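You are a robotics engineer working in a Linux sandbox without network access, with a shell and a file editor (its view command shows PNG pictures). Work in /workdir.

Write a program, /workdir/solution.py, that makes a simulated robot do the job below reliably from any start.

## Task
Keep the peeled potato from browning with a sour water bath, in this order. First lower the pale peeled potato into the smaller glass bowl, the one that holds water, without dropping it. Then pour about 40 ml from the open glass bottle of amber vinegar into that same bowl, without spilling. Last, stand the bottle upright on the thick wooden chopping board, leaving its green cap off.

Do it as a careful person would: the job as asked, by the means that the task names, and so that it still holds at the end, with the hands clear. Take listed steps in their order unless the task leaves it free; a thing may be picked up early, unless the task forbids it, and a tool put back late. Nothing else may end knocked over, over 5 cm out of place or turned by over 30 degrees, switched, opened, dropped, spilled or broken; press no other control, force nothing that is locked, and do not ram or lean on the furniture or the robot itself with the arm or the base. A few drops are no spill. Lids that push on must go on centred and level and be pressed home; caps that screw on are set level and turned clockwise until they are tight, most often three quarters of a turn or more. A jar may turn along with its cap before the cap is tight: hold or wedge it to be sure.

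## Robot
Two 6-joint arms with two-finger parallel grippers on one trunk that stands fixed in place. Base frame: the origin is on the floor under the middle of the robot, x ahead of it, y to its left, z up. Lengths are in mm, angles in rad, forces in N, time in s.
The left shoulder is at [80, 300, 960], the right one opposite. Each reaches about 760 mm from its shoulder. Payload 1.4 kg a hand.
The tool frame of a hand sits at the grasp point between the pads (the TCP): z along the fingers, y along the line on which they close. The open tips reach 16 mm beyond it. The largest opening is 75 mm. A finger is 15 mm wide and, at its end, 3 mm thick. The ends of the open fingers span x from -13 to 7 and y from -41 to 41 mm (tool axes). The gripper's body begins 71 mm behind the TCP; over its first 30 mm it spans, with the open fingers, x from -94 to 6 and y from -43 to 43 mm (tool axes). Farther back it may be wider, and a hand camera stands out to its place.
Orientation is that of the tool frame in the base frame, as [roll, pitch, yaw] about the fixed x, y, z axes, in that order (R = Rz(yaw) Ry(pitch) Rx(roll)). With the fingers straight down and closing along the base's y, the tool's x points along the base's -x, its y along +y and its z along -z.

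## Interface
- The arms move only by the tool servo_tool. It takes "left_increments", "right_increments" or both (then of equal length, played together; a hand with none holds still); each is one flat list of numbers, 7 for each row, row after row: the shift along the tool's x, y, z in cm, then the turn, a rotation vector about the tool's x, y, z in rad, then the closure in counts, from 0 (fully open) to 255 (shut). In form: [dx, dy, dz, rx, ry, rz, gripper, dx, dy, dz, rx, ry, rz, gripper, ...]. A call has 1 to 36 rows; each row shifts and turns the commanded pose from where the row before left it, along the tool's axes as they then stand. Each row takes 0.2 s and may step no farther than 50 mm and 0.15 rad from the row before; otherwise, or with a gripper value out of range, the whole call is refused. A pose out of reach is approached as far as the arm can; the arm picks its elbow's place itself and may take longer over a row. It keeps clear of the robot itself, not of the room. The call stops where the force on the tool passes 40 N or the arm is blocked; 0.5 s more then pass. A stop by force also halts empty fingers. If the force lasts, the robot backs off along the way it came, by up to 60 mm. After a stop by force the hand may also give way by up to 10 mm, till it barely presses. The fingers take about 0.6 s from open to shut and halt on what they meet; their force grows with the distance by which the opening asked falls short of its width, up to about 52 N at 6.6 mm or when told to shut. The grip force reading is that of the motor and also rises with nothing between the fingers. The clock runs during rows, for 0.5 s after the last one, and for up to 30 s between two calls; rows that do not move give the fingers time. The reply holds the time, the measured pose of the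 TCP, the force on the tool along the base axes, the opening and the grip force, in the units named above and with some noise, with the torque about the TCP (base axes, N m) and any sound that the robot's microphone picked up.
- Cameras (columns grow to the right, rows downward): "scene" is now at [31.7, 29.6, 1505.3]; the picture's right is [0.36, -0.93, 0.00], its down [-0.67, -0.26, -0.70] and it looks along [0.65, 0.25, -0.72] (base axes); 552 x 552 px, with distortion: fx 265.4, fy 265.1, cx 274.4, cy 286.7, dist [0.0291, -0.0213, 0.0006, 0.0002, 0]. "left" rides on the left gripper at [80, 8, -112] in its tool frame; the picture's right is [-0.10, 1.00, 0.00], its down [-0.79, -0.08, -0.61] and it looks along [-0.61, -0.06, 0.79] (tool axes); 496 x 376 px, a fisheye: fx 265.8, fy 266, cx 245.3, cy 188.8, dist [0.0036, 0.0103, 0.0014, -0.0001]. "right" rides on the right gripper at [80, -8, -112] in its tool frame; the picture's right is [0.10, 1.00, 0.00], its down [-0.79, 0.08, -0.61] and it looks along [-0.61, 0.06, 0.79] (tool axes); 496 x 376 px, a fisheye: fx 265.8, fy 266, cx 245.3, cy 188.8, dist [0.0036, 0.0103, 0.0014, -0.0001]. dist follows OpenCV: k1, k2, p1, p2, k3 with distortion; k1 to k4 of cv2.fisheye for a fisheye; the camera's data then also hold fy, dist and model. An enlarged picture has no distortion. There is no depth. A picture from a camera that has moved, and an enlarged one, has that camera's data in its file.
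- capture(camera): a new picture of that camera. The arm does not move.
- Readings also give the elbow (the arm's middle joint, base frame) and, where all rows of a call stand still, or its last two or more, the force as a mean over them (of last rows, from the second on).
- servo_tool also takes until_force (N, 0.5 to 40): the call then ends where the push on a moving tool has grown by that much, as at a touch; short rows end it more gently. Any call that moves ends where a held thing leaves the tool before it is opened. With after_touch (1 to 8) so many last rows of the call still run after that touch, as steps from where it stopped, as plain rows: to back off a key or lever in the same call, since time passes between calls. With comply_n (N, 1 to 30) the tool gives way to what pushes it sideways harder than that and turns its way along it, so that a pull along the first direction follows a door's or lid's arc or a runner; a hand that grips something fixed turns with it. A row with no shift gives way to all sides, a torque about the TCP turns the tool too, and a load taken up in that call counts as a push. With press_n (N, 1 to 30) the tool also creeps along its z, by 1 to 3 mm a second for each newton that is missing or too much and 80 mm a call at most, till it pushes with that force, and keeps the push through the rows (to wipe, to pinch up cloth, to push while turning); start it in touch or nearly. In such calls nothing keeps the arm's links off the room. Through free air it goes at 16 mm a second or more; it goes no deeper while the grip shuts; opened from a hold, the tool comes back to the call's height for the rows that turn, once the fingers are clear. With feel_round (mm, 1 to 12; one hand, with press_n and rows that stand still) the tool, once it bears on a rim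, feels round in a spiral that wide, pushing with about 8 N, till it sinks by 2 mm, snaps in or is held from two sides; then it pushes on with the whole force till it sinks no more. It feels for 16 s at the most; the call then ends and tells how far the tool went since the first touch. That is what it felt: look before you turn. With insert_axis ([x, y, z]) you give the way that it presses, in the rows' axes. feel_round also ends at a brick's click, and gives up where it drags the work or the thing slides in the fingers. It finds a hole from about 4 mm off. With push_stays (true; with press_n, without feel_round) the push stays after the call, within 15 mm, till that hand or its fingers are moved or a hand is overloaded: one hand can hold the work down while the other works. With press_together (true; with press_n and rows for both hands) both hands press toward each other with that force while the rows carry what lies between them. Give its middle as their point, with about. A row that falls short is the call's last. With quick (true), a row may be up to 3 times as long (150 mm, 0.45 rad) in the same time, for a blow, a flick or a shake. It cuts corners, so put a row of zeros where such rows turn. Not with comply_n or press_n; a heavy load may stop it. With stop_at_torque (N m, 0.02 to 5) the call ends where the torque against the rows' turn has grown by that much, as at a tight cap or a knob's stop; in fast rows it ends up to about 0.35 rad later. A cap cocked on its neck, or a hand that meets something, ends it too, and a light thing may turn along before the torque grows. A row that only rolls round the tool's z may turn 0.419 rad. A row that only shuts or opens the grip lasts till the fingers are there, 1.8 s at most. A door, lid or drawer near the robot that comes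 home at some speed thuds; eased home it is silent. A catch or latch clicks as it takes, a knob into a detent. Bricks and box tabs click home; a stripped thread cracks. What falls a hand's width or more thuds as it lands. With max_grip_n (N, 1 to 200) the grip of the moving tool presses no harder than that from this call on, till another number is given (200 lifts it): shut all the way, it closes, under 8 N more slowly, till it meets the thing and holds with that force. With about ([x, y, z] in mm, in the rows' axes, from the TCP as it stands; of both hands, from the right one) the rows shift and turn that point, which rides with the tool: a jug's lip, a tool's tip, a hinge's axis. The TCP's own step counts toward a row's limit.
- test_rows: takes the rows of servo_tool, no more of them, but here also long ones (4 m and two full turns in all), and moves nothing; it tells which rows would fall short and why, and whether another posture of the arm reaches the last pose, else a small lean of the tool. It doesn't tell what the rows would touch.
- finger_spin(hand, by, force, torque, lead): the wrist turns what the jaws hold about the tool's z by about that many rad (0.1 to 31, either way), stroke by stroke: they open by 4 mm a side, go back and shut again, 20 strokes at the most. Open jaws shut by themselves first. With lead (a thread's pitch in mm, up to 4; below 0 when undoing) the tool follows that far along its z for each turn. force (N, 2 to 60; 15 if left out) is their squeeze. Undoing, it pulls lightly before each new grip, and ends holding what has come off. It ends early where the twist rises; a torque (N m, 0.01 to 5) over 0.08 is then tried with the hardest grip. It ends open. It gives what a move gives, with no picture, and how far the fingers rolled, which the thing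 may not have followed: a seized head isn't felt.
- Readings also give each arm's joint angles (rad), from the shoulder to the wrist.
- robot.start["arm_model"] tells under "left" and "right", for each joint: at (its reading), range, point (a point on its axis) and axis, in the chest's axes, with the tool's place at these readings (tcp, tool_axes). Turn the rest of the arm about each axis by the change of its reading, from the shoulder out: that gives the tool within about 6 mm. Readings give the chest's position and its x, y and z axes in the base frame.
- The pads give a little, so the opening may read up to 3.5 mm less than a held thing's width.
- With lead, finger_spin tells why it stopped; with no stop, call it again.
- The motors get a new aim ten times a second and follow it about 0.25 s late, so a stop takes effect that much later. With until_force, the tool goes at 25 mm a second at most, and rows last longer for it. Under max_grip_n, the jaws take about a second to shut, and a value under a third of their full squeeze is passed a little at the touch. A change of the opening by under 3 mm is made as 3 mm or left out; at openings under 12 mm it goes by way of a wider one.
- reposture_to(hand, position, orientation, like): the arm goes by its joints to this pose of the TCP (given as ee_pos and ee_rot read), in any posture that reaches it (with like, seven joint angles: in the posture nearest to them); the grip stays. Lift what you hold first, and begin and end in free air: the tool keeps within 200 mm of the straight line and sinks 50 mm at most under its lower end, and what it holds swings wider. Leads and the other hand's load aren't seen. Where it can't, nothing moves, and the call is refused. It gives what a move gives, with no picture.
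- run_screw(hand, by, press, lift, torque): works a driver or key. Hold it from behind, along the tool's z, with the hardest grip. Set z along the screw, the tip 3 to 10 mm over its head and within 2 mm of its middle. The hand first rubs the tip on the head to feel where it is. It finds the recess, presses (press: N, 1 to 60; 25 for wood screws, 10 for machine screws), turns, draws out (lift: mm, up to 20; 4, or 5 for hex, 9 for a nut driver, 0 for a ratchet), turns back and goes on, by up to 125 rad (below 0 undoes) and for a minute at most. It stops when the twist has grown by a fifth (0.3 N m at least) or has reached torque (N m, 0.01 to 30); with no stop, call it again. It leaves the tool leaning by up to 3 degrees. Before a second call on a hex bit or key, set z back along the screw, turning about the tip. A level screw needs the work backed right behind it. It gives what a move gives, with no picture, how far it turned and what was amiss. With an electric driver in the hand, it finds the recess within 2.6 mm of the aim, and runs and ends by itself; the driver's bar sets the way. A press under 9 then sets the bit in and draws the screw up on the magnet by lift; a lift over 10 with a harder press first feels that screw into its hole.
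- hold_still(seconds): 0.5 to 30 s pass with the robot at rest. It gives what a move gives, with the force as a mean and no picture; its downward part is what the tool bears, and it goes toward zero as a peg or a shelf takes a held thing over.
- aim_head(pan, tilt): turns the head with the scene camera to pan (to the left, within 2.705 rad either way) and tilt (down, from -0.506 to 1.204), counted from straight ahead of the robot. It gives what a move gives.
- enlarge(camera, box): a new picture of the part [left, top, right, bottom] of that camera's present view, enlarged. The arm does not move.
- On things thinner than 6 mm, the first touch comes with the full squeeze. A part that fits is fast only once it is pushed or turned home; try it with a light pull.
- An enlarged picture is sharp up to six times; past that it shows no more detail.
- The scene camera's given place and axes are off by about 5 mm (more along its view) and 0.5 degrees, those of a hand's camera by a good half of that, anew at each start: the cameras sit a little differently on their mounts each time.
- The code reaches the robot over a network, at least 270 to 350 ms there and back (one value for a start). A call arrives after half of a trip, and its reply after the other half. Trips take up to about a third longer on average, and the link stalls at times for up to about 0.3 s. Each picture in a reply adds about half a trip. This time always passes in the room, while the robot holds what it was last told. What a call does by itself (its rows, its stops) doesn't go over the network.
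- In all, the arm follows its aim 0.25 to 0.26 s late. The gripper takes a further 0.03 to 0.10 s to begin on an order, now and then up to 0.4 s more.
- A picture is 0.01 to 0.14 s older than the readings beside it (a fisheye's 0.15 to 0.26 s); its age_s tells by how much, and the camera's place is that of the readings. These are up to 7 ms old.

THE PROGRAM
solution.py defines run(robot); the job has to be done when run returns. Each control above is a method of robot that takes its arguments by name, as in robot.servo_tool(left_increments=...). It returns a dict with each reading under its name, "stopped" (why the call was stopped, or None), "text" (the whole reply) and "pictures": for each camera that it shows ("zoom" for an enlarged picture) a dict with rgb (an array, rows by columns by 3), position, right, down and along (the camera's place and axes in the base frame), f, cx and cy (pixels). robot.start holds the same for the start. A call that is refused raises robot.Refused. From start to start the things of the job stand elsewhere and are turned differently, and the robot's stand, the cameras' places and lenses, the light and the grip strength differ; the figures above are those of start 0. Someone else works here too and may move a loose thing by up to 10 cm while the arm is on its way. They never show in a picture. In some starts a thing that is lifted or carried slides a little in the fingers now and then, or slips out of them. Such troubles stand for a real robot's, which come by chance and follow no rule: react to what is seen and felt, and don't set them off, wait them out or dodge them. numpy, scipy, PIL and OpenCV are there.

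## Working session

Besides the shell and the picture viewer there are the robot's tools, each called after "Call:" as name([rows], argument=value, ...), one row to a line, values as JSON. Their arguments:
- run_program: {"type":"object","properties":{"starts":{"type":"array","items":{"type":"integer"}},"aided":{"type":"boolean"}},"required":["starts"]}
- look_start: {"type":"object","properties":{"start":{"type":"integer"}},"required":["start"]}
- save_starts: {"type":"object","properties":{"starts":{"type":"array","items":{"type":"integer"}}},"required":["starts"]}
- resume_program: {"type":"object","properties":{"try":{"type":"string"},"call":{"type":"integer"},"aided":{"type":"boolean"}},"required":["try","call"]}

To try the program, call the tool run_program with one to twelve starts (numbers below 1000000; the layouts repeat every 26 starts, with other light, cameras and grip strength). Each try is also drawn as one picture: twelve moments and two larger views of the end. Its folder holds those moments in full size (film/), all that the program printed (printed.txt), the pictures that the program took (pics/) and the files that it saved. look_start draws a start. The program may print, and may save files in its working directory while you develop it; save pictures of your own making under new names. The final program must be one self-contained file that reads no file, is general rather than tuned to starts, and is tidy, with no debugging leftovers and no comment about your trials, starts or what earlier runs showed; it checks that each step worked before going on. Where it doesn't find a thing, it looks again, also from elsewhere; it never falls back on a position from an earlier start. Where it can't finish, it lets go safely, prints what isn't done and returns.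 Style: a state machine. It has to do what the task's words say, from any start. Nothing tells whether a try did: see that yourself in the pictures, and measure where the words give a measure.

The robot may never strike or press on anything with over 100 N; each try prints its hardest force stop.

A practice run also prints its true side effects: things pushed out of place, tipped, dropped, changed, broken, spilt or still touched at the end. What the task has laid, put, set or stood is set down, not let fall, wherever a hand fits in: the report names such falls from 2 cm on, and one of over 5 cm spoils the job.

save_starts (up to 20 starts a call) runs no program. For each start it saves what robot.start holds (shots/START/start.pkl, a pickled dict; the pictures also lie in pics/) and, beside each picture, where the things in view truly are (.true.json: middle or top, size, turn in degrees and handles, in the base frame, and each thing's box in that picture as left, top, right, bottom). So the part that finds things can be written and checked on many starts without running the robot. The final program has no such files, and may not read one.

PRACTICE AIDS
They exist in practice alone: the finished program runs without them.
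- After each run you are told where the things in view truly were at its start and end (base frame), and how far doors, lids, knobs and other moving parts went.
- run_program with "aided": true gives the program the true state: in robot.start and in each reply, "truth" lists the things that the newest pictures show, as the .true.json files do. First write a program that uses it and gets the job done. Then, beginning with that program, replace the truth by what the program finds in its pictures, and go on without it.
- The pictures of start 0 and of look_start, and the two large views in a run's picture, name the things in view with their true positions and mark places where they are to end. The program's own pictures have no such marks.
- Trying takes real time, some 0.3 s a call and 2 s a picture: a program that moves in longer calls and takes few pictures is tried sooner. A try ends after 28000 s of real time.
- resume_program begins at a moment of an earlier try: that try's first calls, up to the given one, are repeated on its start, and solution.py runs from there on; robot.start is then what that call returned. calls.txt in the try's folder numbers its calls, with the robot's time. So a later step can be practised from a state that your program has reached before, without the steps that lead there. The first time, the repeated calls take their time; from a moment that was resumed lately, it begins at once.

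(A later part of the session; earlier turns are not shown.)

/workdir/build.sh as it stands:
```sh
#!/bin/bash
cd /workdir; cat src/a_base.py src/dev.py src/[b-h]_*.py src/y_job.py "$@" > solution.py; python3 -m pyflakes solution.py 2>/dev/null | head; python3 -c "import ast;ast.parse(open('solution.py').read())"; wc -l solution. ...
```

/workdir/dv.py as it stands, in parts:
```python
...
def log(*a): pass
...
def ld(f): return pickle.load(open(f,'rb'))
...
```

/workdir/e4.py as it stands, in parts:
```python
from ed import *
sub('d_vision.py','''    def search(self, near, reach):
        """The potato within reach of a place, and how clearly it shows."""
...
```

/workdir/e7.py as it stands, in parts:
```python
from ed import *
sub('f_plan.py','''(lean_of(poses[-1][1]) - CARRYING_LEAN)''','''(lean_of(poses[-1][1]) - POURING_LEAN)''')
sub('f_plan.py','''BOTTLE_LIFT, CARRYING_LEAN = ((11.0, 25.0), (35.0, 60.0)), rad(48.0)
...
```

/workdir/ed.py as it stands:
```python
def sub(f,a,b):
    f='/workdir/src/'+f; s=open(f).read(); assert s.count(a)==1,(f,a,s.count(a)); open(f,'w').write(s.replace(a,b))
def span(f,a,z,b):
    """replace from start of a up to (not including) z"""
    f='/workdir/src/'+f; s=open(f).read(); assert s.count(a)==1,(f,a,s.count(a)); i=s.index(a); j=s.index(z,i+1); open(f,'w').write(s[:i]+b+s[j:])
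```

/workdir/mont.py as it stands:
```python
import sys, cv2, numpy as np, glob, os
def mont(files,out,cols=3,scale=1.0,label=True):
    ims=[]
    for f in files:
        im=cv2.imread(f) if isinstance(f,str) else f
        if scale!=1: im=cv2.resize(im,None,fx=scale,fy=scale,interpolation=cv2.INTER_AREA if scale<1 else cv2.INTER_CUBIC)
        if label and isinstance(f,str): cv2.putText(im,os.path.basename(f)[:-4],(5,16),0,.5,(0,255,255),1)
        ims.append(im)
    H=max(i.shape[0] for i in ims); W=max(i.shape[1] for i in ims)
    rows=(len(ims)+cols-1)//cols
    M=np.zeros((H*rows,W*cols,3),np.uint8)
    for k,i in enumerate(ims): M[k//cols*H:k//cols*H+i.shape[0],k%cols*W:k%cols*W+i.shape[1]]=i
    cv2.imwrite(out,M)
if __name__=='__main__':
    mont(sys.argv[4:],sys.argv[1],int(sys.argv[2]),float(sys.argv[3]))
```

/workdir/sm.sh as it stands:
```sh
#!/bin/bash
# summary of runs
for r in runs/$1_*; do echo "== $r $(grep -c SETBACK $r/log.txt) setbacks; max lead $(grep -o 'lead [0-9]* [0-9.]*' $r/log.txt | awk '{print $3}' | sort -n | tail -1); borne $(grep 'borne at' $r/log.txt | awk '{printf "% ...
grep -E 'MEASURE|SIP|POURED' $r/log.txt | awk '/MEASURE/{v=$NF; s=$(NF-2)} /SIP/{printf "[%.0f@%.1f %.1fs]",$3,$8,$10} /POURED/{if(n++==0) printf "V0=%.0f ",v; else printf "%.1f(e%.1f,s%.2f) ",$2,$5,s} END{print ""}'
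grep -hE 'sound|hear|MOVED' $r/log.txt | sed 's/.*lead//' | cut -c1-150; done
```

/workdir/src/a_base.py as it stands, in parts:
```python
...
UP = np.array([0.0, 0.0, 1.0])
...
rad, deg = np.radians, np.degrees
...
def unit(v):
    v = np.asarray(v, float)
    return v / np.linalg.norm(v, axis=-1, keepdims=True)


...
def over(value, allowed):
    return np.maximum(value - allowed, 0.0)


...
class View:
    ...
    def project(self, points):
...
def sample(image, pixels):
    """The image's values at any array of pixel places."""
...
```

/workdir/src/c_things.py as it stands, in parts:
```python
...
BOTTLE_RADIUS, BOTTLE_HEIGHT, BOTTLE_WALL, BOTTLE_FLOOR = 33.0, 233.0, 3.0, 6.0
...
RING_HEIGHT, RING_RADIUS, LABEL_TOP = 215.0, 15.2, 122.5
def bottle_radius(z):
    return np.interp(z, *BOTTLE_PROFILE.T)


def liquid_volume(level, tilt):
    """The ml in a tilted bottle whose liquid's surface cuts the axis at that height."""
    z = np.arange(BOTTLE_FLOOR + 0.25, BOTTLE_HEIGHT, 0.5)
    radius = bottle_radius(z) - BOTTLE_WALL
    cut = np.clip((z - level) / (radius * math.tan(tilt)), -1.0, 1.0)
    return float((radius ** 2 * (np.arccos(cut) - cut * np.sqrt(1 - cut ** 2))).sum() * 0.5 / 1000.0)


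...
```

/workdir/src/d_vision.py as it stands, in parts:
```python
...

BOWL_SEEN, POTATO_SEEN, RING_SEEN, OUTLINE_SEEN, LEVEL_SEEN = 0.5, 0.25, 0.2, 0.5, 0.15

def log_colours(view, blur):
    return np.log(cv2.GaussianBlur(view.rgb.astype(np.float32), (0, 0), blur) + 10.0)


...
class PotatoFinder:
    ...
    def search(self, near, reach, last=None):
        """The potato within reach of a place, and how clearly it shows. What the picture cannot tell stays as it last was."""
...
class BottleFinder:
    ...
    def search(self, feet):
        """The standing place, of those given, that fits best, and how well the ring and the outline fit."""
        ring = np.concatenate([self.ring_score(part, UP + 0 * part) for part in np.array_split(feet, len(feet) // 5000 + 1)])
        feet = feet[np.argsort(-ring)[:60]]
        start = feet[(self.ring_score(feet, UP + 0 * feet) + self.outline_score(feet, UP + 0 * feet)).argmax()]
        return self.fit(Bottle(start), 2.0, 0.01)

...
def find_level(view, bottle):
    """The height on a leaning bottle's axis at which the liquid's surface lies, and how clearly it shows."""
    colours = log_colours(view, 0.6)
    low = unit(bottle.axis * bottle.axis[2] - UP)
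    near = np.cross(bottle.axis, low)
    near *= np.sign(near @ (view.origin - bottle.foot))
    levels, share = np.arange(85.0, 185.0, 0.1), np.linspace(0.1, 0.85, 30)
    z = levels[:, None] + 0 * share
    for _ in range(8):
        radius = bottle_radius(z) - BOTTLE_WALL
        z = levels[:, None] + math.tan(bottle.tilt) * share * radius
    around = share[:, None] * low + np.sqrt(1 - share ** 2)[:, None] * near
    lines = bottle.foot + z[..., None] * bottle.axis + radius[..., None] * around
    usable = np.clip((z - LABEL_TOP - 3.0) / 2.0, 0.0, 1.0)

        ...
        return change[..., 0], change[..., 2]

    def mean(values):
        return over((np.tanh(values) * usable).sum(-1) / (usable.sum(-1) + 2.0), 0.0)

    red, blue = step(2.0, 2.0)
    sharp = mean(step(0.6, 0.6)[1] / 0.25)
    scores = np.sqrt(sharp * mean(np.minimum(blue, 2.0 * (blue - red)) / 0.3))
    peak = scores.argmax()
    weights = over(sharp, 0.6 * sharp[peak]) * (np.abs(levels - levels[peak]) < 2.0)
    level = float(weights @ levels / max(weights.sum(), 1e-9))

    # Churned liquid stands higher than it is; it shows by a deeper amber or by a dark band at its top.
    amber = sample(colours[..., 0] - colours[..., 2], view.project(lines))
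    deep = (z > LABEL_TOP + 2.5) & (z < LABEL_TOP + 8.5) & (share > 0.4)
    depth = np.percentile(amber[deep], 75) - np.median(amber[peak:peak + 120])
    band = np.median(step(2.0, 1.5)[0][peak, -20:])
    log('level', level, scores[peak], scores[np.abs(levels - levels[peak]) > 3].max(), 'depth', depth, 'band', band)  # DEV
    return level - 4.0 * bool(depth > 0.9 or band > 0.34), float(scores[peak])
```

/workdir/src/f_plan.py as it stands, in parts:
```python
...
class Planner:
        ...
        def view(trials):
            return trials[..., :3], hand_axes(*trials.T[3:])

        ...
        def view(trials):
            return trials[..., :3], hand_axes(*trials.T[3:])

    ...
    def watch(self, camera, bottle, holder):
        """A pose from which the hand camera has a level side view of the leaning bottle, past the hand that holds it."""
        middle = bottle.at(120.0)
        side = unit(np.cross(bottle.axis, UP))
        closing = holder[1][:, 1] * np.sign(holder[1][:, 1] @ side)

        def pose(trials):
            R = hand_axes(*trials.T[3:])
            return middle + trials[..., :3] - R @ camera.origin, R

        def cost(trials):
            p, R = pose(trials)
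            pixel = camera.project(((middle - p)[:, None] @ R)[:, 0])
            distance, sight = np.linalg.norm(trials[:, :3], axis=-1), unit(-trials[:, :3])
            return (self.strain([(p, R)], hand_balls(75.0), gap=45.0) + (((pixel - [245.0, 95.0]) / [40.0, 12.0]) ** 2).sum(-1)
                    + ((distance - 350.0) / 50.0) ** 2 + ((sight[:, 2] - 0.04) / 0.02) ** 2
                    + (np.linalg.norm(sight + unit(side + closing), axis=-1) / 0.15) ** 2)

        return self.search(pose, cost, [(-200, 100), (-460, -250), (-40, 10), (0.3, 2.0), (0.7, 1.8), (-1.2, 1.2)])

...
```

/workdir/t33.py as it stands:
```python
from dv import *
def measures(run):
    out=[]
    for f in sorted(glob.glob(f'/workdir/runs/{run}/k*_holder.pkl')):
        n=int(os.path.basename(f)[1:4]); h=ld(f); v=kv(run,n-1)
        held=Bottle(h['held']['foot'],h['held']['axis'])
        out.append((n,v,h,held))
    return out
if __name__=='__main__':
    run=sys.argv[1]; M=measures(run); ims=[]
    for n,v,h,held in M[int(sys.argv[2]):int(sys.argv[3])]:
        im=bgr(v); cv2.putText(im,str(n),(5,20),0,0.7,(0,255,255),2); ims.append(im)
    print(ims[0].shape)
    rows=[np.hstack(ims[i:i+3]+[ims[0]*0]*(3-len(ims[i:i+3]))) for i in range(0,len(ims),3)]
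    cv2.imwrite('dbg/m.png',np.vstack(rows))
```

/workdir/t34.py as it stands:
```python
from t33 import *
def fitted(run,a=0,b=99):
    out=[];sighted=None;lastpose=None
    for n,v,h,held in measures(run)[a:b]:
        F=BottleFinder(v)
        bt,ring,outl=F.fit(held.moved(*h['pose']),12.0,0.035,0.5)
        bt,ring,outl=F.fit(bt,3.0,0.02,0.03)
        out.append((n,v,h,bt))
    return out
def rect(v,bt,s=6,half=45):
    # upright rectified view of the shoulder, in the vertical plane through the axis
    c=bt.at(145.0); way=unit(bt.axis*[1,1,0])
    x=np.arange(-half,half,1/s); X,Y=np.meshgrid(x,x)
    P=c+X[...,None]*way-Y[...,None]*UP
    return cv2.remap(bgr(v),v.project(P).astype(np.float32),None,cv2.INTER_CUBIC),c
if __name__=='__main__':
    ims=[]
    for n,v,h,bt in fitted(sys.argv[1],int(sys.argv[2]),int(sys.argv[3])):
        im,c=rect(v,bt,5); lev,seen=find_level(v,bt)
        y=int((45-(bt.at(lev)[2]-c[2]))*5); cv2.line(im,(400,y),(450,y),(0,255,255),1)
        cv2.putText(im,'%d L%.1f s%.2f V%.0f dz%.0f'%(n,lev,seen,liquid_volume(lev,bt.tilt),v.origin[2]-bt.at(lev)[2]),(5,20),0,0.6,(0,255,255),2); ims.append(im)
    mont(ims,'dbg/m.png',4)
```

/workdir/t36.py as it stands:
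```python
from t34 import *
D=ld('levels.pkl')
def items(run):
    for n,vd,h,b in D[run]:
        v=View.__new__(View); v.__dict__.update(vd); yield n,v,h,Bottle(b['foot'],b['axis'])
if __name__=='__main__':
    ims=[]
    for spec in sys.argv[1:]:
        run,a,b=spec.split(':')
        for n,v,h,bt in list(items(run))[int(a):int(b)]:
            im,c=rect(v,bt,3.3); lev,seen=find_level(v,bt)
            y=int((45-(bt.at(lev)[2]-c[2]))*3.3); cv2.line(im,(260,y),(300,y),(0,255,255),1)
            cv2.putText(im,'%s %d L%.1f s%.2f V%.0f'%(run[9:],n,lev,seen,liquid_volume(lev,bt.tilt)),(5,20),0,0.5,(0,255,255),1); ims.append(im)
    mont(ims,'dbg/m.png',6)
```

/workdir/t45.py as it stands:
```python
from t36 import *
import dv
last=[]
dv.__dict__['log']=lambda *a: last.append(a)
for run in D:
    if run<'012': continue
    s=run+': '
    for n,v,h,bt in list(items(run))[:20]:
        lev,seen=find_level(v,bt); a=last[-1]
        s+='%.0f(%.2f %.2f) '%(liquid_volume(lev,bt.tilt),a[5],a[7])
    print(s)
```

View /workdir/dbg/m.png

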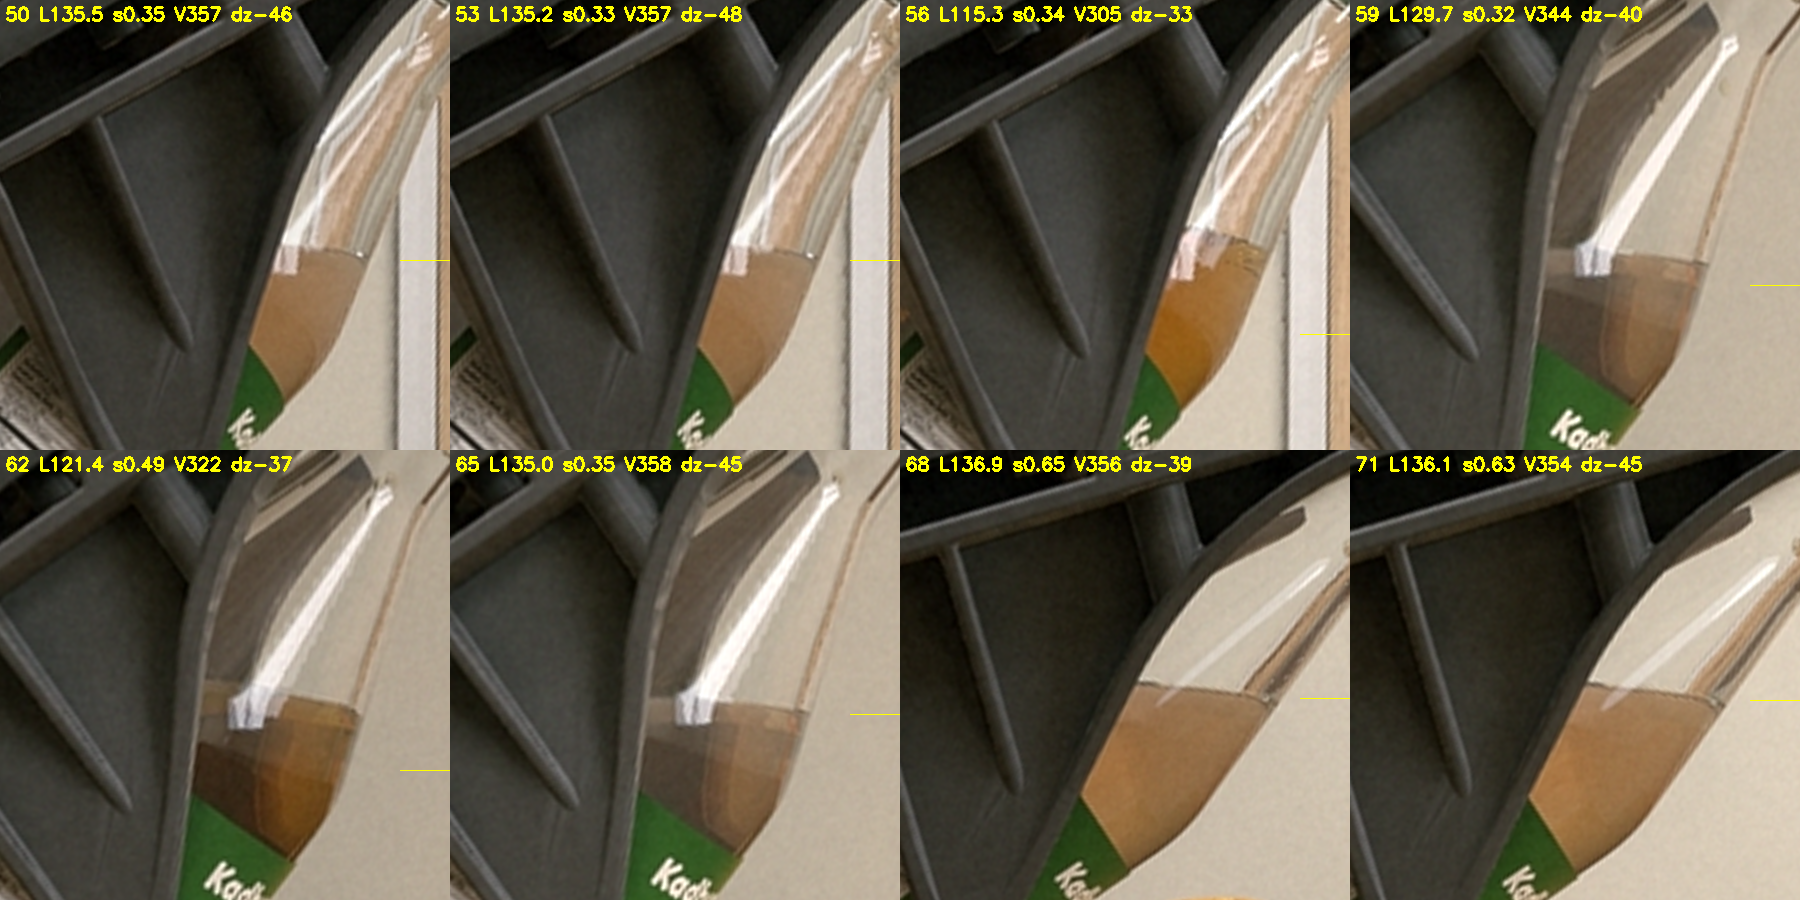

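```bash
cd /workdir && cat > t35b.py <<'E'
from t34 import *
from multiprocessing import Pool
def job(run): return run,[(n,vars(v),h,vars(bt)) for n,v,h,bt in fitted(run)]
if __name__=='__main__':
    D=ld('levels.pkl')
    runs=sorted({os.path.basename(os.path.dirname(f)) for f in glob.glob('runs/*/k*_holder.pkl')}-set(D))
    with Pool(2) as p: D.update(dict(p.map(job,runs,1)))
    pickle.dump(D,open('levels.pkl','wb')); print(runs)
E
OMP_NUM_THREADS=1 python3 t35b.py; cat > t46.py <<'E'
from t36 import *
from scipy.signal import find_peaks
def prep(view,bottle):
    colours = log_colours(view, 0.6)
    low = unit(bottle.axis * bottle.axis[2] - UP)
    near = np.cross(bottle.axis, low)
    near *= np.sign(near @ (view.origin - bottle.foot))
    levels, share = np.arange(85.0, 185.0, 0.1), np.linspace(0.1, 0.9, 32)
    z = levels[:, None] + 0 * share
    for _ in range(8):
        radius = bottle_radius(z) - BOTTLE_WALL
        z = levels[:, None] + math.tan(bottle.tilt) * share * radius
    around = share[:, None] * low + np.sqrt(1 - share ** 2)[:, None] * near
    lines = bottle.foot + z[..., None] * bottle.axis + radius[..., None] * around
    usable = np.clip((z - LABEL_TOP - 3.0) / 2.0, 0.0, 1.0)
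    at=lambda r: sample(colours, view.project(lines + r * UP))
    return levels,share,usable,at
def variant(levels,share,usable,at,mode):
    d1=at(0.6)-at(-0.6); d2=at(2.)-at(-2.)
    red,blue=d2[...,0],d2[...,2]
    w=usable*(1 if mode in 'ac' else (share>0.4) if mode in 'bd' else np.clip((share-0.1)/0.5,0,1))
    mean=lambda x: over((np.tanh(x)*w).sum(-1)/(w.sum(-1)+2),0.)
    if mode in 'abe':
        sharp=mean(d1[...,2]/0.25); return np.sqrt(sharp*mean(np.minimum(blue,2*(blue-red))/0.3)),sharp
    # air above must be clear of amber compared with the neck
    sharp=mean(d1[...,2]/0.25); 
    return np.sqrt(sharp*mean(np.minimum(blue,2*(blue-red))/0.3)*mean(d2[...,1]/0.2)**0.5),sharp
R={m:[] for m in 'abecd'}
for run in D:
    if run<'012': continue
    for n,v,h,bt in items(run):
        P=prep(v,bt); levels=P[0]
        for m in R:
            sc,sharp=variant(*P,m); pk=find_peaks(sc,distance=25)[0]
            if not len(pk): continue
            top=pk[sc[pk]>0.7*sc.max()].max()
            above=sc[pk[pk>top]].max() if (pk>top).any() else 0; below=sc[pk[pk<top]].max() if (pk<top).any() else 0
            R[m].append((run,n,liquid_volume(levels[top],bt.tilt),sc[top],above,below))
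for m,r in R.items():
    a=np.array([x[2:] for x in r]); ok=a[:,1]>0.15
    print(m,len(r),ok.sum(),'score pct',np.percentile(a[ok,1],[0,5,25,50]).round(2).tolist(),'above ratio',np.percentile(a[ok,2]/a[ok,1],[50,90,98,100]).round(2).tolist(),'below ratio',np.percentile(a[ok,3]/a[ok,1],[50,90,98,100]).round(2).tolist())
    print('   ',[ (x[0][-2:],x[1],round(x[2]),round(x[3],2)) for x in r if x[3]>0.15 and (x[2]>374 or x[0] in ('035_start44','031_start42','031_start73') and x[2]<349)])
E
python3 t46.py
```

```text
['035_start42', '035_start44']
a 207 203 score pct [0.21, 0.33, 0.57, 0.67] above ratio [0.16, 0.27, 0.35, 0.43] below ratio [0.47, 0.69, 0.83, 1.26]
    [('44', 26, 435, np.float64(0.31))]
b 207 207 score pct [0.39, 0.55, 0.73, 0.77] above ratio [0.22, 0.48, 0.55, 0.58] below ratio [0.49, 0.62, 0.75, 0.82]
    []
e 207 207 score pct [0.27, 0.47, 0.66, 0.72] above ratio [0.17, 0.39, 0.44, 0.47] below ratio [0.48, 0.6, 0.8, 0.87]
    []
c 207 202 score pct [0.16, 0.27, 0.51, 0.63] above ratio [0.11, 0.21, 0.28, 0.37] below ratio [0.37, 0.6, 0.74, 1.23]
    [('44', 26, 435, np.float64(0.25))]
d 207 207 score pct [0.32, 0.49, 0.68, 0.73] above ratio [0.17, 0.43, 0.54, 0.55] below ratio [0.38, 0.56, 0.65, 0.79]
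    []
```

```bash
cd /workdir && python3 - <<'E'
from ed import *
sub('d_vision.py','np.linspace(0.1, 0.85, 30)','np.linspace(0.4, 0.9, 20)')
sub('d_vision.py','''    peak = scores.argmax()
    weights = over(sharp''','''    peak = np.flatnonzero(scores >= np.maximum(0.75 * scores.max(), ndimage.maximum_filter1d(scores, 51))).max()
    weights = over(sharp''')
sub('d_vision.py',' & (share > 0.4)','')
sub('d_vision.py','[0][peak, -20:])','[0][peak])')
sub('d_vision.py','LEVEL_SEEN = 0.5, 0.25, 0.2, 0.5, 0.15','LEVEL_SEEN = 0.5, 0.25, 0.2, 0.5, 0.3')
sub('f_plan.py','middle = bottle.at(120.0)\n        side','middle = bottle.at(130.0)\n        side')
sub('f_plan.py','(sight[:, 2] - 0.04) / 0.02','(sight[:, 2] - 0.03) / 0.02')
E
sed -i 's/list(items(run))\[:20\]/list(items(run))[:26]/' t45.py; python3 t45.py | tail -14
```

```text
026_start7: 359(0.55 0.24) 359(0.56 0.24) 358(0.56 0.24) 340(0.57 0.25) 327(0.53 0.24) 326(0.53 0.24) 
029_start29: 355(0.48 0.26) 357(0.48 0.25) 356(0.47 0.24) 357(0.48 0.25) 351(0.49 0.26) 357(0.46 0.26) 
029_start30: 360(0.60 0.26) 344(0.60 0.26) 321(0.56 0.23) 
029_start38: 351(0.62 0.28) 355(0.62 0.25) 358(0.61 0.27) 359(0.59 0.26) 357(0.62 0.29) 
029_start45: 355(0.60 0.25) 355(0.60 0.25) 337(0.60 0.23) 325(0.58 0.22) 320(0.56 0.22) 
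029_start47: 356(0.56 0.27) 359(0.55 0.28) 356(0.57 0.28) 359(0.55 0.28) 354(0.54 0.27) 319(1.37 0.33) 316(0.49 0.22) 
031_start42: 357(0.56 0.26) 357(0.62 0.38) 358(0.55 0.26) 360(0.39 0.19) 357(0.52 0.20) 356(1.25 0.24) 359(1.24 0.24) 357(1.24 0.20) 354(0.51 0.19) 356(0.55 0.26) 350(0.39 0.19) 354(0.52 0.20) 356(0.55 0.26) 355(0.38 0.19) 356(0.51 0.21) 357(0.53 0.26) 354(0.37 0.19) 357(0.50 0.20) 358(0.53 0.25) 355(0.40 0.20) 358(0.52 0.19) 357(0.54 0.24) 355(0.38 0.20) 358(0.50 0.19) 355(0.50 0.25) 354(0.36 0.19) 
031_start44: 356(0.44 0.28) 356(0.45 0.27) 344(0.48 0.26) 322(1.16 0.30) 299(0.40 0.24) 
031_start55: 356(0.59 0.28) 355(0.58 0.27) 355(0.59 0.26) 350(1.42 0.34) 346(0.58 0.27) 339(0.58 0.27) 320(0.53 0.26) 316(0.52 0.26) 
031_start61: 358(0.54 0.25) 360(0.53 0.25) 358(0.54 0.24) 359(0.54 0.24) 360(1.36 0.31) 357(0.54 0.26) 354(0.52 0.24) 357(0.50 0.20) 355(0.54 0.26) 353(0.51 0.22) 357(0.51 0.20) 352(0.59 0.25) 344(0.60 0.25) 324(0.57 0.21) 324(0.56 0.21) 315(0.52 0.22) 
031_start64: 357(0.61 0.24) 358(0.59 0.26) 357(0.60 0.24) 359(0.60 0.24) 350(0.61 0.24) 336(0.58 0.21) 315(1.39 0.26) 315(0.51 0.25) 
031_start73: 361(0.60 0.27) 354(1.48 0.35) 356(1.49 0.35) 356(0.62 0.26) 356(0.55 0.23) 361(0.51 0.23) 356(0.63 0.26) 358(0.52 0.22) 364(0.47 0.23) 358(0.62 0.27) 354(0.47 0.21) 357(0.56 0.23) 358(0.62 0.26) 355(0.48 0.22) 358(0.56 0.24) 355(0.63 0.27) 356(0.47 0.22) 356(0.56 0.22) 357(0.63 0.25) 356(0.48 0.23) 356(0.56 0.22) 359(0.62 0.27) 353(0.49 0.23) 360(0.55 0.23) 361(0.59 0.27) 353(0.51 0.24) 
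035_start42: 358(0.56 0.24) 355(0.56 0.24) 359(0.56 0.23) 356(0.56 0.23) 359(0.62 0.30) 337(0.55 0.24) 329(1.32 0.30) 318(0.50 0.24) 
035_start44: 354(0.40 0.16) 354(0.45 0.15) 354(0.43 0.17) 353(1.32 0.11) 357(0.44 0.15) 356(0.44 0.15) 357(0.44 0.16) 357(0.44 0.15) 357(0.44 0.14) 357(0.44 0.16) 355(1.30 0.14) 358(0.36 0.17) 352(0.92 0.24) 359(0.35 0.18) 355(0.63 0.24) 353(0.60 0.22) 352(0.60 0.22) 352(0.58 0.22) 352(0.59 0.22) 352(0.58 0.22) 352(0.55 0.22) 353(0.57 0.23) 356(0.59 0.22) 
```

```bash
cd /workdir && sed -i 's/depth > 0.9 or/depth > 0.8 or/' src/d_vision.py && ./build.sh
```

```text
1814 solution.py
```

Call:
run_program(starts=[105,109,110,112,115,117])

```text
start 105: the program ran to its end; ended at 304 s after 133 calls; force stops 0; side effects: none; picture: runs/036_start105/film.png
truly, at the start (base frame, mm): peeled potato middle [513.0, -15.0, 983.0], turned 179.0 degrees; glass water bowl middle [590.0, 168.0, 1003.0], turned 90.0 degrees; vinegar bottle middle [624.0, -146.0, 1038.0], turned -178.0 degrees; chopping board middle [590.0, 178.0, 940.0], turned 90.0 degrees; woven placemat middle [610.0, -253.0, 921.0], its own corners [[849.0, -448.0, 921.0], [849.0, -58.0, 921.0], [369.0, -59.0, 921.0], [374.0, -445.0, 921.0]], 100% lying open; lid middle [649.0, -230.0, 929.0], turned 90.0 degrees; potato middle [575.0, 557.0, 997.0], turned 33.0 degrees; potato middle [602.0, 505.0, 1008.0], turned -175.0 degrees; potato middle [577.0, 620.0, 976.0], turned 84.0 degrees; woven placemat middle [609.0, 614.0, 921.0], its own corners [[849.0, 419.0, 921.0], [849.0, 809.0, 921.0], [369.0, 809.0, 921.0], [369.0, 419.0, 921.0]], 100% lying open; large glass bowl middle [642.0, 584.0, 979.0], turned 90.0 degrees; potato middle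 [622.0, 673.0, 1022.0], turned -175.0 degrees; potato middle [653.0, 606.0, 1003.0], turned -178.0 degrees; potato middle [675.0, 516.0, 992.0], turned 46.0 degrees
truly, at the end (base frame, mm): glass water bowl middle [590.0, 168.0, 1003.0], turned 90.0 degrees; vinegar bottle middle [451.0, 308.0, 1076.0], turned -121.0 degrees; chopping board middle [591.0, 178.0, 940.0], turned 90.0 degrees; saucepan lid middle [492.0, -702.0, 1035.0], turned -70.0 degrees; potato middle [575.0, 557.0, 997.0], turned 33.0 degrees; potato middle [602.0, 505.0, 1008.0], turned -175.0 degrees; potato middle [577.0, 620.0, 976.0], turned 84.0 degrees; saucepan middle [520.0, -780.0, 969.0], turned -70.0 degrees; woven placemat middle [609.0, 614.0, 921.0], its own corners [[849.0, 419.0, 921.0], [849.0, 809.0, 921.0], [369.0, 809.0, 921.0], [369.0, 419.0, 921.0]], 100% lying open; large glass bowl middle [642.0, 584.0, 979.0], turned 90.0 degrees; potato middle [622.0, 673.0, 1022.0], turned -175.0 degrees; potato middle [653.0, 606.0, 1003.0], turned -178.0 degrees; potato middle [675.0, 516.0, 992.0], turned 46.0 degrees; woven placemat middle [609.0, -253.0, 921.0], its own corners [[849.0, -448.0, 921.0], [849.0, -58.0, 921.0], [369.0, -59.0, 921.0], [373.0, -447.0, 921.0]], 100% lying open; potato middle [648.0, 656.0, 976.0], turned -172.0 degrees
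Done (41 ml poured).

start 109: the program ran to its end; ended at 249 s after 107 calls; force stops 0; side effects: none; picture: runs/036_start109/film.png
truly, at the start (base frame, mm): peeled potato middle [588.0, 49.0, 983.0], turned 12.0 degrees; glass water bowl middle [590.0, 218.0, 1003.0], turned 90.0 degrees; vinegar bottle middle [478.0, -98.0, 1038.0], turned 31.0 degrees; chopping board middle [590.0, 228.0, 940.0], turned 90.0 degrees; woven placemat middle [609.0, -202.0, 921.0], its own corners [[849.0, -398.0, 921.0], [849.0, -7.0, 921.0], [369.0, -9.0, 921.0], [371.0, -394.0, 921.0]], 100% lying open; lid middle [649.0, -180.0, 929.0], turned 90.0 degrees; potato middle [575.0, 607.0, 997.0], turned 33.0 degrees; potato middle [602.0, 555.0, 1008.0], turned -175.0 degrees; potato middle [577.0, 670.0, 976.0], turned 84.0 degrees; saucepan lid middle [492.0, -652.0, 1035.0], turned -70.0 degrees; saucepan middle [520.0, -730.0, 969.0], turned -70.0 degrees; woven placemat middle [609.0, 664.0, 921.0], its own corners [[849.0, 469.0, 921.0], [849.0, 859.0, 921.0], [369.0, 859.0, 921.0], [369.0, 469.0, 921.0]], 100% lying open; large glass bowl middle [642.0, 634.0, 979.0], turned 90.0 degrees
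truly, at the end (base frame, mm): glass water bowl middle [590.0, 218.0, 1003.0], turned 90.0 degrees; vinegar bottle middle [457.0, 367.0, 1076.0], turned 71.0 degrees; chopping board middle [590.0, 228.0, 940.0], turned 90.0 degrees; saucepan lid middle [492.0, -652.0, 1035.0], turned -70.0 degrees; saucepan middle [520.0, -730.0, 969.0], turned -70.0 degrees; potato middle [575.0, 607.0, 997.0], turned 33.0 degrees; potato middle [602.0, 555.0, 1008.0], turned -175.0 degrees; potato middle [577.0, 670.0, 976.0], turned 84.0 degrees; woven placemat middle [609.0, 664.0, 921.0], its own corners [[849.0, 469.0, 921.0], [849.0, 859.0, 921.0], [369.0, 859.0, 921.0], [369.0, 469.0, 921.0]], 100% lying open; large glass bowl middle [642.0, 634.0, 979.0], turned 90.0 degrees; potato middle [675.0, 566.0, 992.0], turned 46.0 degrees; potato middle [653.0, 656.0, 1003.0], turned -178.0 degrees; potato middle [622.0, 723.0, 1022.0], turned -175.0 degrees
Done (38 ml poured).

start 110: the program ran to its end; ended at 272 s after 113 calls; force stops 0; side effects: none; picture: runs/036_start110/film.png
truly, at the start (base frame, mm): peeled potato middle [557.0, 69.0, 983.0], turned 6.0 degrees; glass water bowl middle [590.0, 218.0, 1003.0], turned 90.0 degrees; vinegar bottle middle [485.0, -93.0, 1038.0], turned 29.0 degrees; chopping board middle [590.0, 228.0, 940.0], turned 90.0 degrees; woven placemat middle [609.0, -202.0, 921.0], its own corners [[849.0, -398.0, 921.0], [849.0, -8.0, 921.0], [369.0, -8.0, 921.0], [372.0, -394.0, 921.0]], 100% lying open; lid middle [649.0, -180.0, 929.0], turned 90.0 degrees; potato middle [575.0, 607.0, 997.0], turned 33.0 degrees; potato middle [602.0, 555.0, 1008.0], turned -175.0 degrees; potato middle [577.0, 670.0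, 976.0], turned 84.0 degrees; saucepan lid middle [492.0, -652.0, 1035.0], turned -70.0 degrees; saucepan middle [520.0, -730.0, 969.0], turned -70.0 degrees; woven placemat middle [609.0, 664.0, 921.0], its own corners [[849.0, 469.0, 921.0], [849.0, 859.0, 921.0], [369.0, 859.0, 921.0], [369.0, 469.0, 921.0]], 100% lying open; large glass bowl middle [642.0, 634.0, 979.0], turned 90.0 degrees
truly, at the end (base frame, mm): glass water bowl middle [590.0, 218.0, 1003.0], turned 90.0 degrees; vinegar bottle middle [451.0, 367.0, 1076.0], turned 65.0 degrees; chopping board middle [590.0, 228.0, 940.0], turned 90.0 degrees; saucepan lid middle [492.0, -652.0, 1035.0], turned -70.0 degrees; saucepan middle [520.0, -730.0, 969.0], turned -70.0 degrees; potato middle [575.0, 607.0, 997.0], turned 33.0 degrees; potato middle [602.0, 555.0, 1008.0], turned -175.0 degrees; potato middle [577.0, 670.0, 976.0], turned 84.0 degrees; woven placemat middle [609.0, 664.0, 921.0], its own corners [[849.0, 469.0, 921.0], [849.0, 859.0, 921.0], [369.0, 859.0, 921.0], [369.0, 469.0, 921.0]], 100% lying open; large glass bowl middle [642.0, 634.0, 979.0], turned 90.0 degrees; potato middle [675.0, 566.0, 992.0], turned 46.0 degrees; potato middle [653.0, 656.0, 1003.0], turned -178.0 degrees; potato middle [622.0, 723.0, 1022.0], turned -175.0 degrees
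Done (38 ml poured).

start 112: the program ran to its end; ended at 293 s after 129 calls; force stops 0; side effects: none; picture: runs/036_start112/film.png
truly, at the start (base frame, mm): peeled potato middle [603.0, 105.0, 983.0], turned 167.0 degrees; glass water bowl middle [590.0, 268.0, 1003.0], turned 90.0 degrees; vinegar bottle middle [552.0, -100.0, 1038.0], turned 127.0 degrees; chopping board middle [590.0, 278.0, 940.0], turned 90.0 degrees; woven placemat middle [609.0, -152.0, 921.0], its own corners [[849.0, -348.0, 921.0], [849.0, 42.0, 921.0], [369.0, 41.0, 921.0], [373.0, -340.0, 921.0]], 100% lying open; saucepan lid middle [492.0, -602.0, 1035.0], turned -70.0 degrees; saucepan middle [520.0, -680.0, 969.0], turned -70.0 degrees; lid middle [649.0, -130.0, 929.0], turned 90.0 degrees; potato middle [602.0, 605.0, 1008.0], turned -175.0 degrees; potato middle [575.0, 657.0, 997.0], turned 33.0 degrees; potato middle [577.0, 720.0, 976.0], turned 84.0 degrees
truly, at the end (base frame, mm): glass water bowl middle [590.0, 268.0, 1003.0], turned 90.0 degrees; vinegar bottle middle [454.0, 413.0, 1076.0], turned 179.0 degrees; chopping board middle [590.0, 278.0, 940.0], turned 90.0 degrees; saucepan lid middle [492.0, -602.0, 1035.0], turned -70.0 degrees; saucepan middle [520.0, -680.0, 969.0], turned -70.0 degrees; potato middle [602.0, 605.0, 1008.0], turned -175.0 degrees; potato middle [575.0, 657.0, 997.0], turned 33.0 degrees; potato middle [577.0, 720.0, 976.0], turned 84.0 degrees; large glass bowl middle [642.0, 684.0, 979.0], turned 90.0 degrees; potato middle [675.0, 616.0, 992.0], turned 46.0 degrees; woven placemat middle [609.0, 714.0, 921.0], its own corners [[849.0, 519.0, 921.0], [849.0, 909.0, 921.0], [369.0, 909.0, 921.0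], [369.0, 519.0, 921.0]], 100% lying open; potato middle [653.0, 706.0, 1003.0], turned -178.0 degrees
Setback: the potato is not where it was
Done (48 ml poured).

start 115: the program ran to its end; ended at 319 s after 132 calls; force stops 0; side effects: none; picture: runs/036_start115/film.png
truly, at the start (base frame, mm): peeled potato middle [609.0, 0.0, 983.0], turned -15.0 degrees; glass water bowl middle [590.0, 168.0, 1003.0], turned 90.0 degrees; vinegar bottle middle [660.0, -104.0, 1038.0], turned 106.0 degrees; chopping board middle [590.0, 178.0, 940.0], turned 90.0 degrees; woven placemat middle [610.0, -252.0, 921.0], its own corners [[849.0, -448.0, 921.0], [849.0, -58.0, 921.0], [370.0, -60.0, 921.0], [371.0, -442.0, 921.0]], 100% lying open; lid middle [649.0, -230.0, 929.0], turned 90.0 degrees; potato middle [575.0, 557.0, 997.0], turned 33.0 degrees; potato middle [602.0, 505.0, 1008.0], turned -175.0 degrees; potato middle [577.0, 620.0, 976.0], turned 84.0 degrees; woven placemat middle [609.0, 614.0, 921.0], its own corners [[849.0, 419.0, 921.0], [849.0, 809.0, 921.0], [369.0, 809.0, 921.0], [369.0, 419.0, 921.0]], 100% lying open; large glass bowl middle [642.0, 584.0, 979.0], turned 90.0 degrees; potato middle [622.0, 673.0, 1022.0], turned -175.0 degrees; potato middle [653.0, 606.0, 1003.0], turned -178.0 degrees; potato middle [675.0, 516.0, 992.0], turned 46.0 degrees
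truly, at the end (base frame, mm): glass water bowl middle [590.0, 168.0, 1003.0], turned 90.0 degrees; vinegar bottle middle [458.0, 314.0, 1076.0], turned 164.0 degrees; chopping board middle [590.0, 178.0, 940.0], turned 90.0 degrees; saucepan lid middle [492.0, -702.0, 1035.0], turned -70.0 degrees; potato middle [575.0, 557.0, 997.0], turned 33.0 degrees; potato middle [602.0, 505.0, 1008.0], turned -175.0 degrees; potato middle [577.0, 620.0, 976.0], turned 84.0 degrees; saucepan middle [520.0, -780.0, 969.0], turned -70.0 degrees; woven placemat middle [609.0, 614.0, 921.0], its own corners [[849.0, 419.0, 921.0], [849.0, 809.0, 921.0], [369.0, 809.0, 921.0], [369.0, 419.0, 921.0]], 100% lying open; large glass bowl middle [642.0, 584.0, 979.0], turned 90.0 degrees; potato middle [622.0, 673.0, 1022.0], turned -175.0 degrees; potato middle [653.0, 606.0, 1003.0], turned -178.0 degrees; potato middle [675.0, 516.0, 992.0], turned 46.0 degrees; potato middle [648.0, 656.0, 976.0], turned -172.0 degrees; woven placemat middle [610.0, -252.0, 921.0], its own corners [[849.0, -448.0, 921.0], [849.0, -58.0, 921.0], [370.0, -59.0, 921.0], [371.0, -444.0, 921.0]], 100% lying open; potato middle [689.0, 589.0, 954.0], turned 95.0 degrees
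Done (43 ml poured).

start 117: the program ran to its end; ended at 234 s after 100 calls; force stops 0; side effects: none; picture: runs/036_start117/film.png
truly, at the start (base frame, mm): peeled potato middle [414.0, 120.0, 983.0], turned -73.0 degrees; glass water bowl middle [590.0, 218.0, 1003.0], turned 90.0 degrees; vinegar bottle middle [575.0, -124.0, 1038.0], turned -33.0 degrees; chopping board middle [590.0, 228.0, 940.0], turned 90.0 degrees; woven placemat middle [609.0, -202.0, 921.0], its own corners [[849.0, -398.0, 921.0], [849.0, -7.0, 921.0], [369.0, -9.0, 921.0], [372.0, -395.0, 921.0]], 100% lying open; lid middle [649.0, -180.0, 929.0], turned 90.0 degrees; potato middle [575.0, 607.0, 997.0], turned 33.0 degrees; potato middle [602.0, 555.0, 1008.0], turned -175.0 degrees; potato middle [577.0, 670.0, 976.0], turned 84.0 degrees; saucepan lid middle [492.0, -652.0, 1035.0], turned -70.0 degrees; saucepan middle [520.0, -730.0, 969.0], turned -70.0 degrees; woven placemat middle [609.0, 664.0, 921.0], its own corners [[849.0, 469.0, 921.0], [849.0, 859.0, 921.0], [369.0, 859.0, 921.0], [369.0, 469.0, 921.0]], 100% lying open; large glass bowl middle [642.0, 634.0, 979.0], turned 90.0 degrees
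truly, at the end (base frame, mm): glass water bowl middle [590.0, 218.0, 1003.0], turned 90.0 degrees; vinegar bottle middle [451.0, 363.0, 1076.0], turned 1.0 degrees; chopping board middle [590.0, 228.0, 940.0], turned 90.0 degrees; saucepan lid middle [492.0, -652.0, 1035.0], turned -70.0 degrees; saucepan middle [520.0, -730.0, 969.0], turned -70.0 degrees; potato middle [575.0, 607.0, 997.0], turned 33.0 degrees; potato middle [602.0, 555.0, 1008.0], turned -175.0 degrees; potato middle [577.0, 670.0, 976.0], turned 84.0 degrees; woven placemat middle [609.0, 664.0, 921.0], its own corners [[849.0, 469.0, 921.0], [849.0, 859.0, 921.0], [369.0, 859.0, 921.0], [369.0, 469.0, 921.0]], 100% lying open; large glass bowl middle [642.0, 634.0, 979.0], turned 90.0 degrees; potato middle [675.0, 566.0, 992.0], turned 46.0 degrees; potato middle [653.0, 656.0, 1003.0], turned -178.0 degrees; potato middle [622.0, 723.0, 1022.0], turned -175.0 degrees; potato middle [648.0, 706.0, 976.0], turned -172.0 degrees
Done (40 ml poured).
```

```bash
cd /workdir; ./sm.sh 036; grep -h SETBACK runs/036_*/log.txt
```

```text
== runs/036_start105 0 setbacks; max lead 0.18; borne 0 -3 -0 ; grips 51.1 62.0 63.6 
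V0=358 [9@78.0 2.6s]1.6(e2.3,s0.77) [9@78.9 5.0s]2.1(e1.1,s0.77) [9@79.9 7.6s]-0.2(e-0.1,s0.77) [9@81.4 3.3s]4.2(e-0.6,s0.77) [23@83.3 3.4s]27.5(e-0.6,s0.82) [8@83.2 2.6s]33.4(e-0.8,s0.89) [6@83.4 2.9s]34.7(e-1.2,s0.90) [5@84.0 1.5s]41.1(e-0.8,s0.86) 
== runs/036_start109 0 setbacks; max lead 0.18; borne -1 -1 ; grips 52.6 64.1 
V0=359 [9@77.9 2.9s]-0.1(e2.3,s0.76) [9@78.8 4.6s]2.4(e1.1,s0.76) [9@80.3 3.4s]-0.1(e-0.1,s0.76) [9@81.2 4.9s]0.6(e-1.3,s0.75) [9@83.3 1.5s]17.8(e-0.3,s0.84) [14@82.4 6.4s]24.2(e-0.9,s0.84) [10@83.5 2.6s]38.0(e-0.5,s0.85) 
== runs/036_start110 0 setbacks; max lead 0.17; borne -2 -4 ; grips 52.9 64.3 
V0=357 [9@77.6 5.6s]0.3(e2.3,s0.77) [9@78.8 5.7s]-0.4(e1.1,s0.76) [9@80.1 3.9s]-0.6(e-0.1,s0.76) [9@81.2 4.9s]1.2(e-1.3,s0.77) [9@82.4 5.1s]7.5(e-1.5,s0.78) [21@84.3 3.0s]29.6(e-1.4,s0.84) [7@83.5 7.2s]30.7(e-1.8,s0.84) [7@84.0 5.8s]37.7(e-1.8,s0.84) 
== runs/036_start112 1 setbacks; max lead 0.17; borne -0 -1 ; grips 52.5 63.0 
V0=358 [9@77.8 3.1s]-0.5(e2.3,s0.80) [9@78.9 4.3s]-1.3(e1.1,s0.82) [9@80.1 3.8s]-0.3(e-0.1,s0.83) [9@80.9 8.0s]-0.9(e-1.3,s0.82) [9@82.8 2.8s]8.1(e-1.4,s0.85) [20@83.5 6.6s]24.0(e-1.7,s0.87) [10@84.4 2.7s]31.4(e-2.0,s0.87) [7@84.9 1.5s]48.0(e-0.6,s0.90) 
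== runs/036_start115 0 setbacks; max lead 0.18; borne 1 0 -2 ; grips 53.2 64.3 63.1 
V0=357 [9@77.4 8.1s]0.3(e2.3,s0.80) [9@79.2 3.1s]-0.3(e1.1,s0.80) [9@79.5 7.9s]-0.8(e-0.1,s0.80) [9@81.7 2.6s]1.7(e-1.3,s0.80) [9@82.9 2.8s]14.1(e-1.0,s0.85) [17@83.3 5.4s]27.6(e-1.2,s0.86) [8@83.4 6.0s]34.4(e-1.3,s0.87) [5@83.4 8.1s]42.6(e-1.0,s0.90) 
== runs/036_start117 0 setbacks; max lead 0.18; borne -1 -1 ; grips 52.5 63.4 
V0=358 [9@77.5 6.7s]0.2(e2.3,s0.77) [9@79.3 1.5s]-0.0(e1.1,s0.76) [9@80.1 4.4s]0.2(e-0.1,s0.76) [9@81.6 2.6s]9.1(e-0.1,s0.77) [20@83.0 2.8s]31.8(e0.1,s0.89) [7@82.5 3.2s]40.1(e0.2,s0.83) 
SETBACK the potato is not where it was
```

```bash
cd /workdir && grep -E '^potato|SETBACK|STATE (pick_p|surv|lower)' runs/036_start112/log.txt | head -14 | cut -c1-160; grep -E '^level|SIP' runs/036_start112/log.txt | tail -7 | cut -c1-150; cat > t47.py <<'E'
from dv import *
import re
def sips_of(run):
    out=[];V=None;pend=None
    for l in open(run+'/log.txt'):
        if l.startswith('MEASURE'): V=float(l.split()[-1])
        if l.startswith('POURED') and pend: out.append((*pend,V)); pend=None
        if l.startswith('SIP'):
            m=re.search(r'want (\S+) tilt (\S+) reached (\S+) (\S+) for (\S+)',l); pend=(V,float(m[4]),float(m[5]),float(m[2]),float(m[1]))
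    return out
S={r:sips_of(r) for r in sorted(glob.glob('runs/03[6-9]_*')+glob.glob('runs/0[4-9]?_*'))+['runs/035_start42'] if os.path.exists(r+'/log.txt')}
old=ld('sips.pkl')
for r in ('031_start44','031_start55','031_start61','031_start64'): S[r]=[(V,t,s,t,0,V2) for V,t,s,V2,d in old[r]]
S={k:v for k,v in S.items() if len(v)>2}
T=np.arange(60,89.9,0.1); K=np.array([liquid_volume(233-9.9*math.tan(rad(t)),rad(t)) for t in T])
def model(V,t,s,rate,dt,slope,pw=0.5):
    e=np.maximum(V-np.interp(80+(t-80)*slope,T,K),1e-9)
    return e*(1-(1+rate*5*(e/25)**pw*(s+dt)*pw*2)**(-1/pw))
def fit(free):
    runs=list(S)
    def res(x):
        p=dict(rate=0.0137,dt=0.,slope=1.,pw=0.5); p.update(dict(zip(free,x[len(runs):])))
        return np.concatenate([ (lambda a:model(a[:,0],a[:,1]+e,a[:,2],**p)-(a[:,0]-a[:,5]))(np.array(S[r])) for r,e in zip(runs,x)])
    x0=[0.]*len(runs)+[dict(rate=0.0137,dt=0.5,slope=1.,pw=0.5)[k] for k in free]
    f=least_squares(res,x0,x_scale='jac'); print(free,f.x[len(runs):].round(4).tolist(),'rms %.2f'%np.sqrt((f.fun**2).mean()),'max %.1f'%np.abs(f.fun).max(),f.x[:len(runs)])
if __name__=='__main__':
    for free in ([],['rate'],['dt'],['rate','dt'],['slope'],['rate','dt','slope'],['rate','dt','slope','pw']): fit(free)
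    d=np.array([s[1]-s[3] for v in S.values() for s in v if s[4]]); print('reached - planned',d.mean(),d.std(),d.max())
E
python3 t47.py
```

```text
STATE survey
potato [601.8 102.2  -0.2] 0.69 0.874
STATE pick_potato
potato [601.8 102.   -0.2] 0.074 0.75
potato at [ 0.  -0.2  0. ] -0.191 0.417 0.074
potato [601.8 102.1  -0.2] 0.053 0.772
potato at [ 0. -0.  0.] -0.038 0.148 0.053
SETBACK the potato is not where it was
STATE survey
potato [600.4 102.2  -0.2] 0.688 0.875
STATE pick_potato
potato [600.4 102.1  -0.2] 0.076 0.752
potato at [-0. -0.  0.] -0.018 0.173 0.076
potato [600.5 102.2  -0.2] 0.045 0.757
level 132.055 0.854 0.235 depth 0.624 band 0.259
SIP want 20.381 tilt 83.902 reached 83.512 83.512 for 6.6 lip [-9.9 12.8 71.5]
level 125.845 0.868 0.458 depth 0.606 band 0.227
SIP want 10.067 tilt 84.081 reached 84.312 84.366 for 2.7 lip [-10.6  13.6  69.3]
level 123.05 0.87 0.529 depth 0.608 band 0.236
SIP want 7.0 tilt 84.439 reached 84.869 84.869 for 1.5 lip [-10.2  13.6  67.4]
level 120.923 0.904 0.705 depth 1.453 band 0.3
[] [] rms 2.57 max 8.0 [-0.8 -0.7 -1.6 -1.6 -1.1  0.1 -0.5  2.3 -0.1 -1.2 -0.4]
['rate'] [0.0196] rms 2.45 max 7.2 [-1.  -0.9 -1.8 -1.8 -1.3 -0.2 -0.8  2.1 -0.3 -1.4 -0.7]
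['dt'] [0.8429] rms 2.39 max 6.8 [-1.  -0.9 -1.7 -1.7 -1.2 -0.2 -0.8  2.2 -0.2 -1.4 -0.6]
['rate', 'dt'] [0.0127, 1.0172] rms 2.39 max 6.8 [-1.  -0.9 -1.7 -1.7 -1.2 -0.1 -0.8  2.2 -0.2 -1.4 -0.6]
['slope'] [1.1207] rms 2.50 max 7.0 [-1.1 -0.9 -1.8 -1.8 -1.3 -0.2 -0.7  2.  -0.3 -1.4 -0.7]
['rate', 'dt', 'slope'] [0.0119, 1.0066, 1.0489] rms 2.38 max 6.5 [-1.  -0.9 -1.7 -1.8 -1.2 -0.2 -0.8  2.1 -0.2 -1.4 -0.6]
['rate', 'dt', 'slope', 'pw'] [0.0113, 0.9525, 1.0491, 0.576] rms 2.38 max 6.4 [-1.  -0.9 -1.7 -1.7 -1.2 -0.2 -0.8  2.2 -0.2 -1.4 -0.6]
reached - planned 0.09673076923076952 0.33458787022157355 1.215999999999994/workdir/t47.py:18: RuntimeWarning: invalid value encountered in power
  return e*(1-(1+rate*5*(e/25)**pw*(s+dt)*pw*2)**(-1/pw))
```

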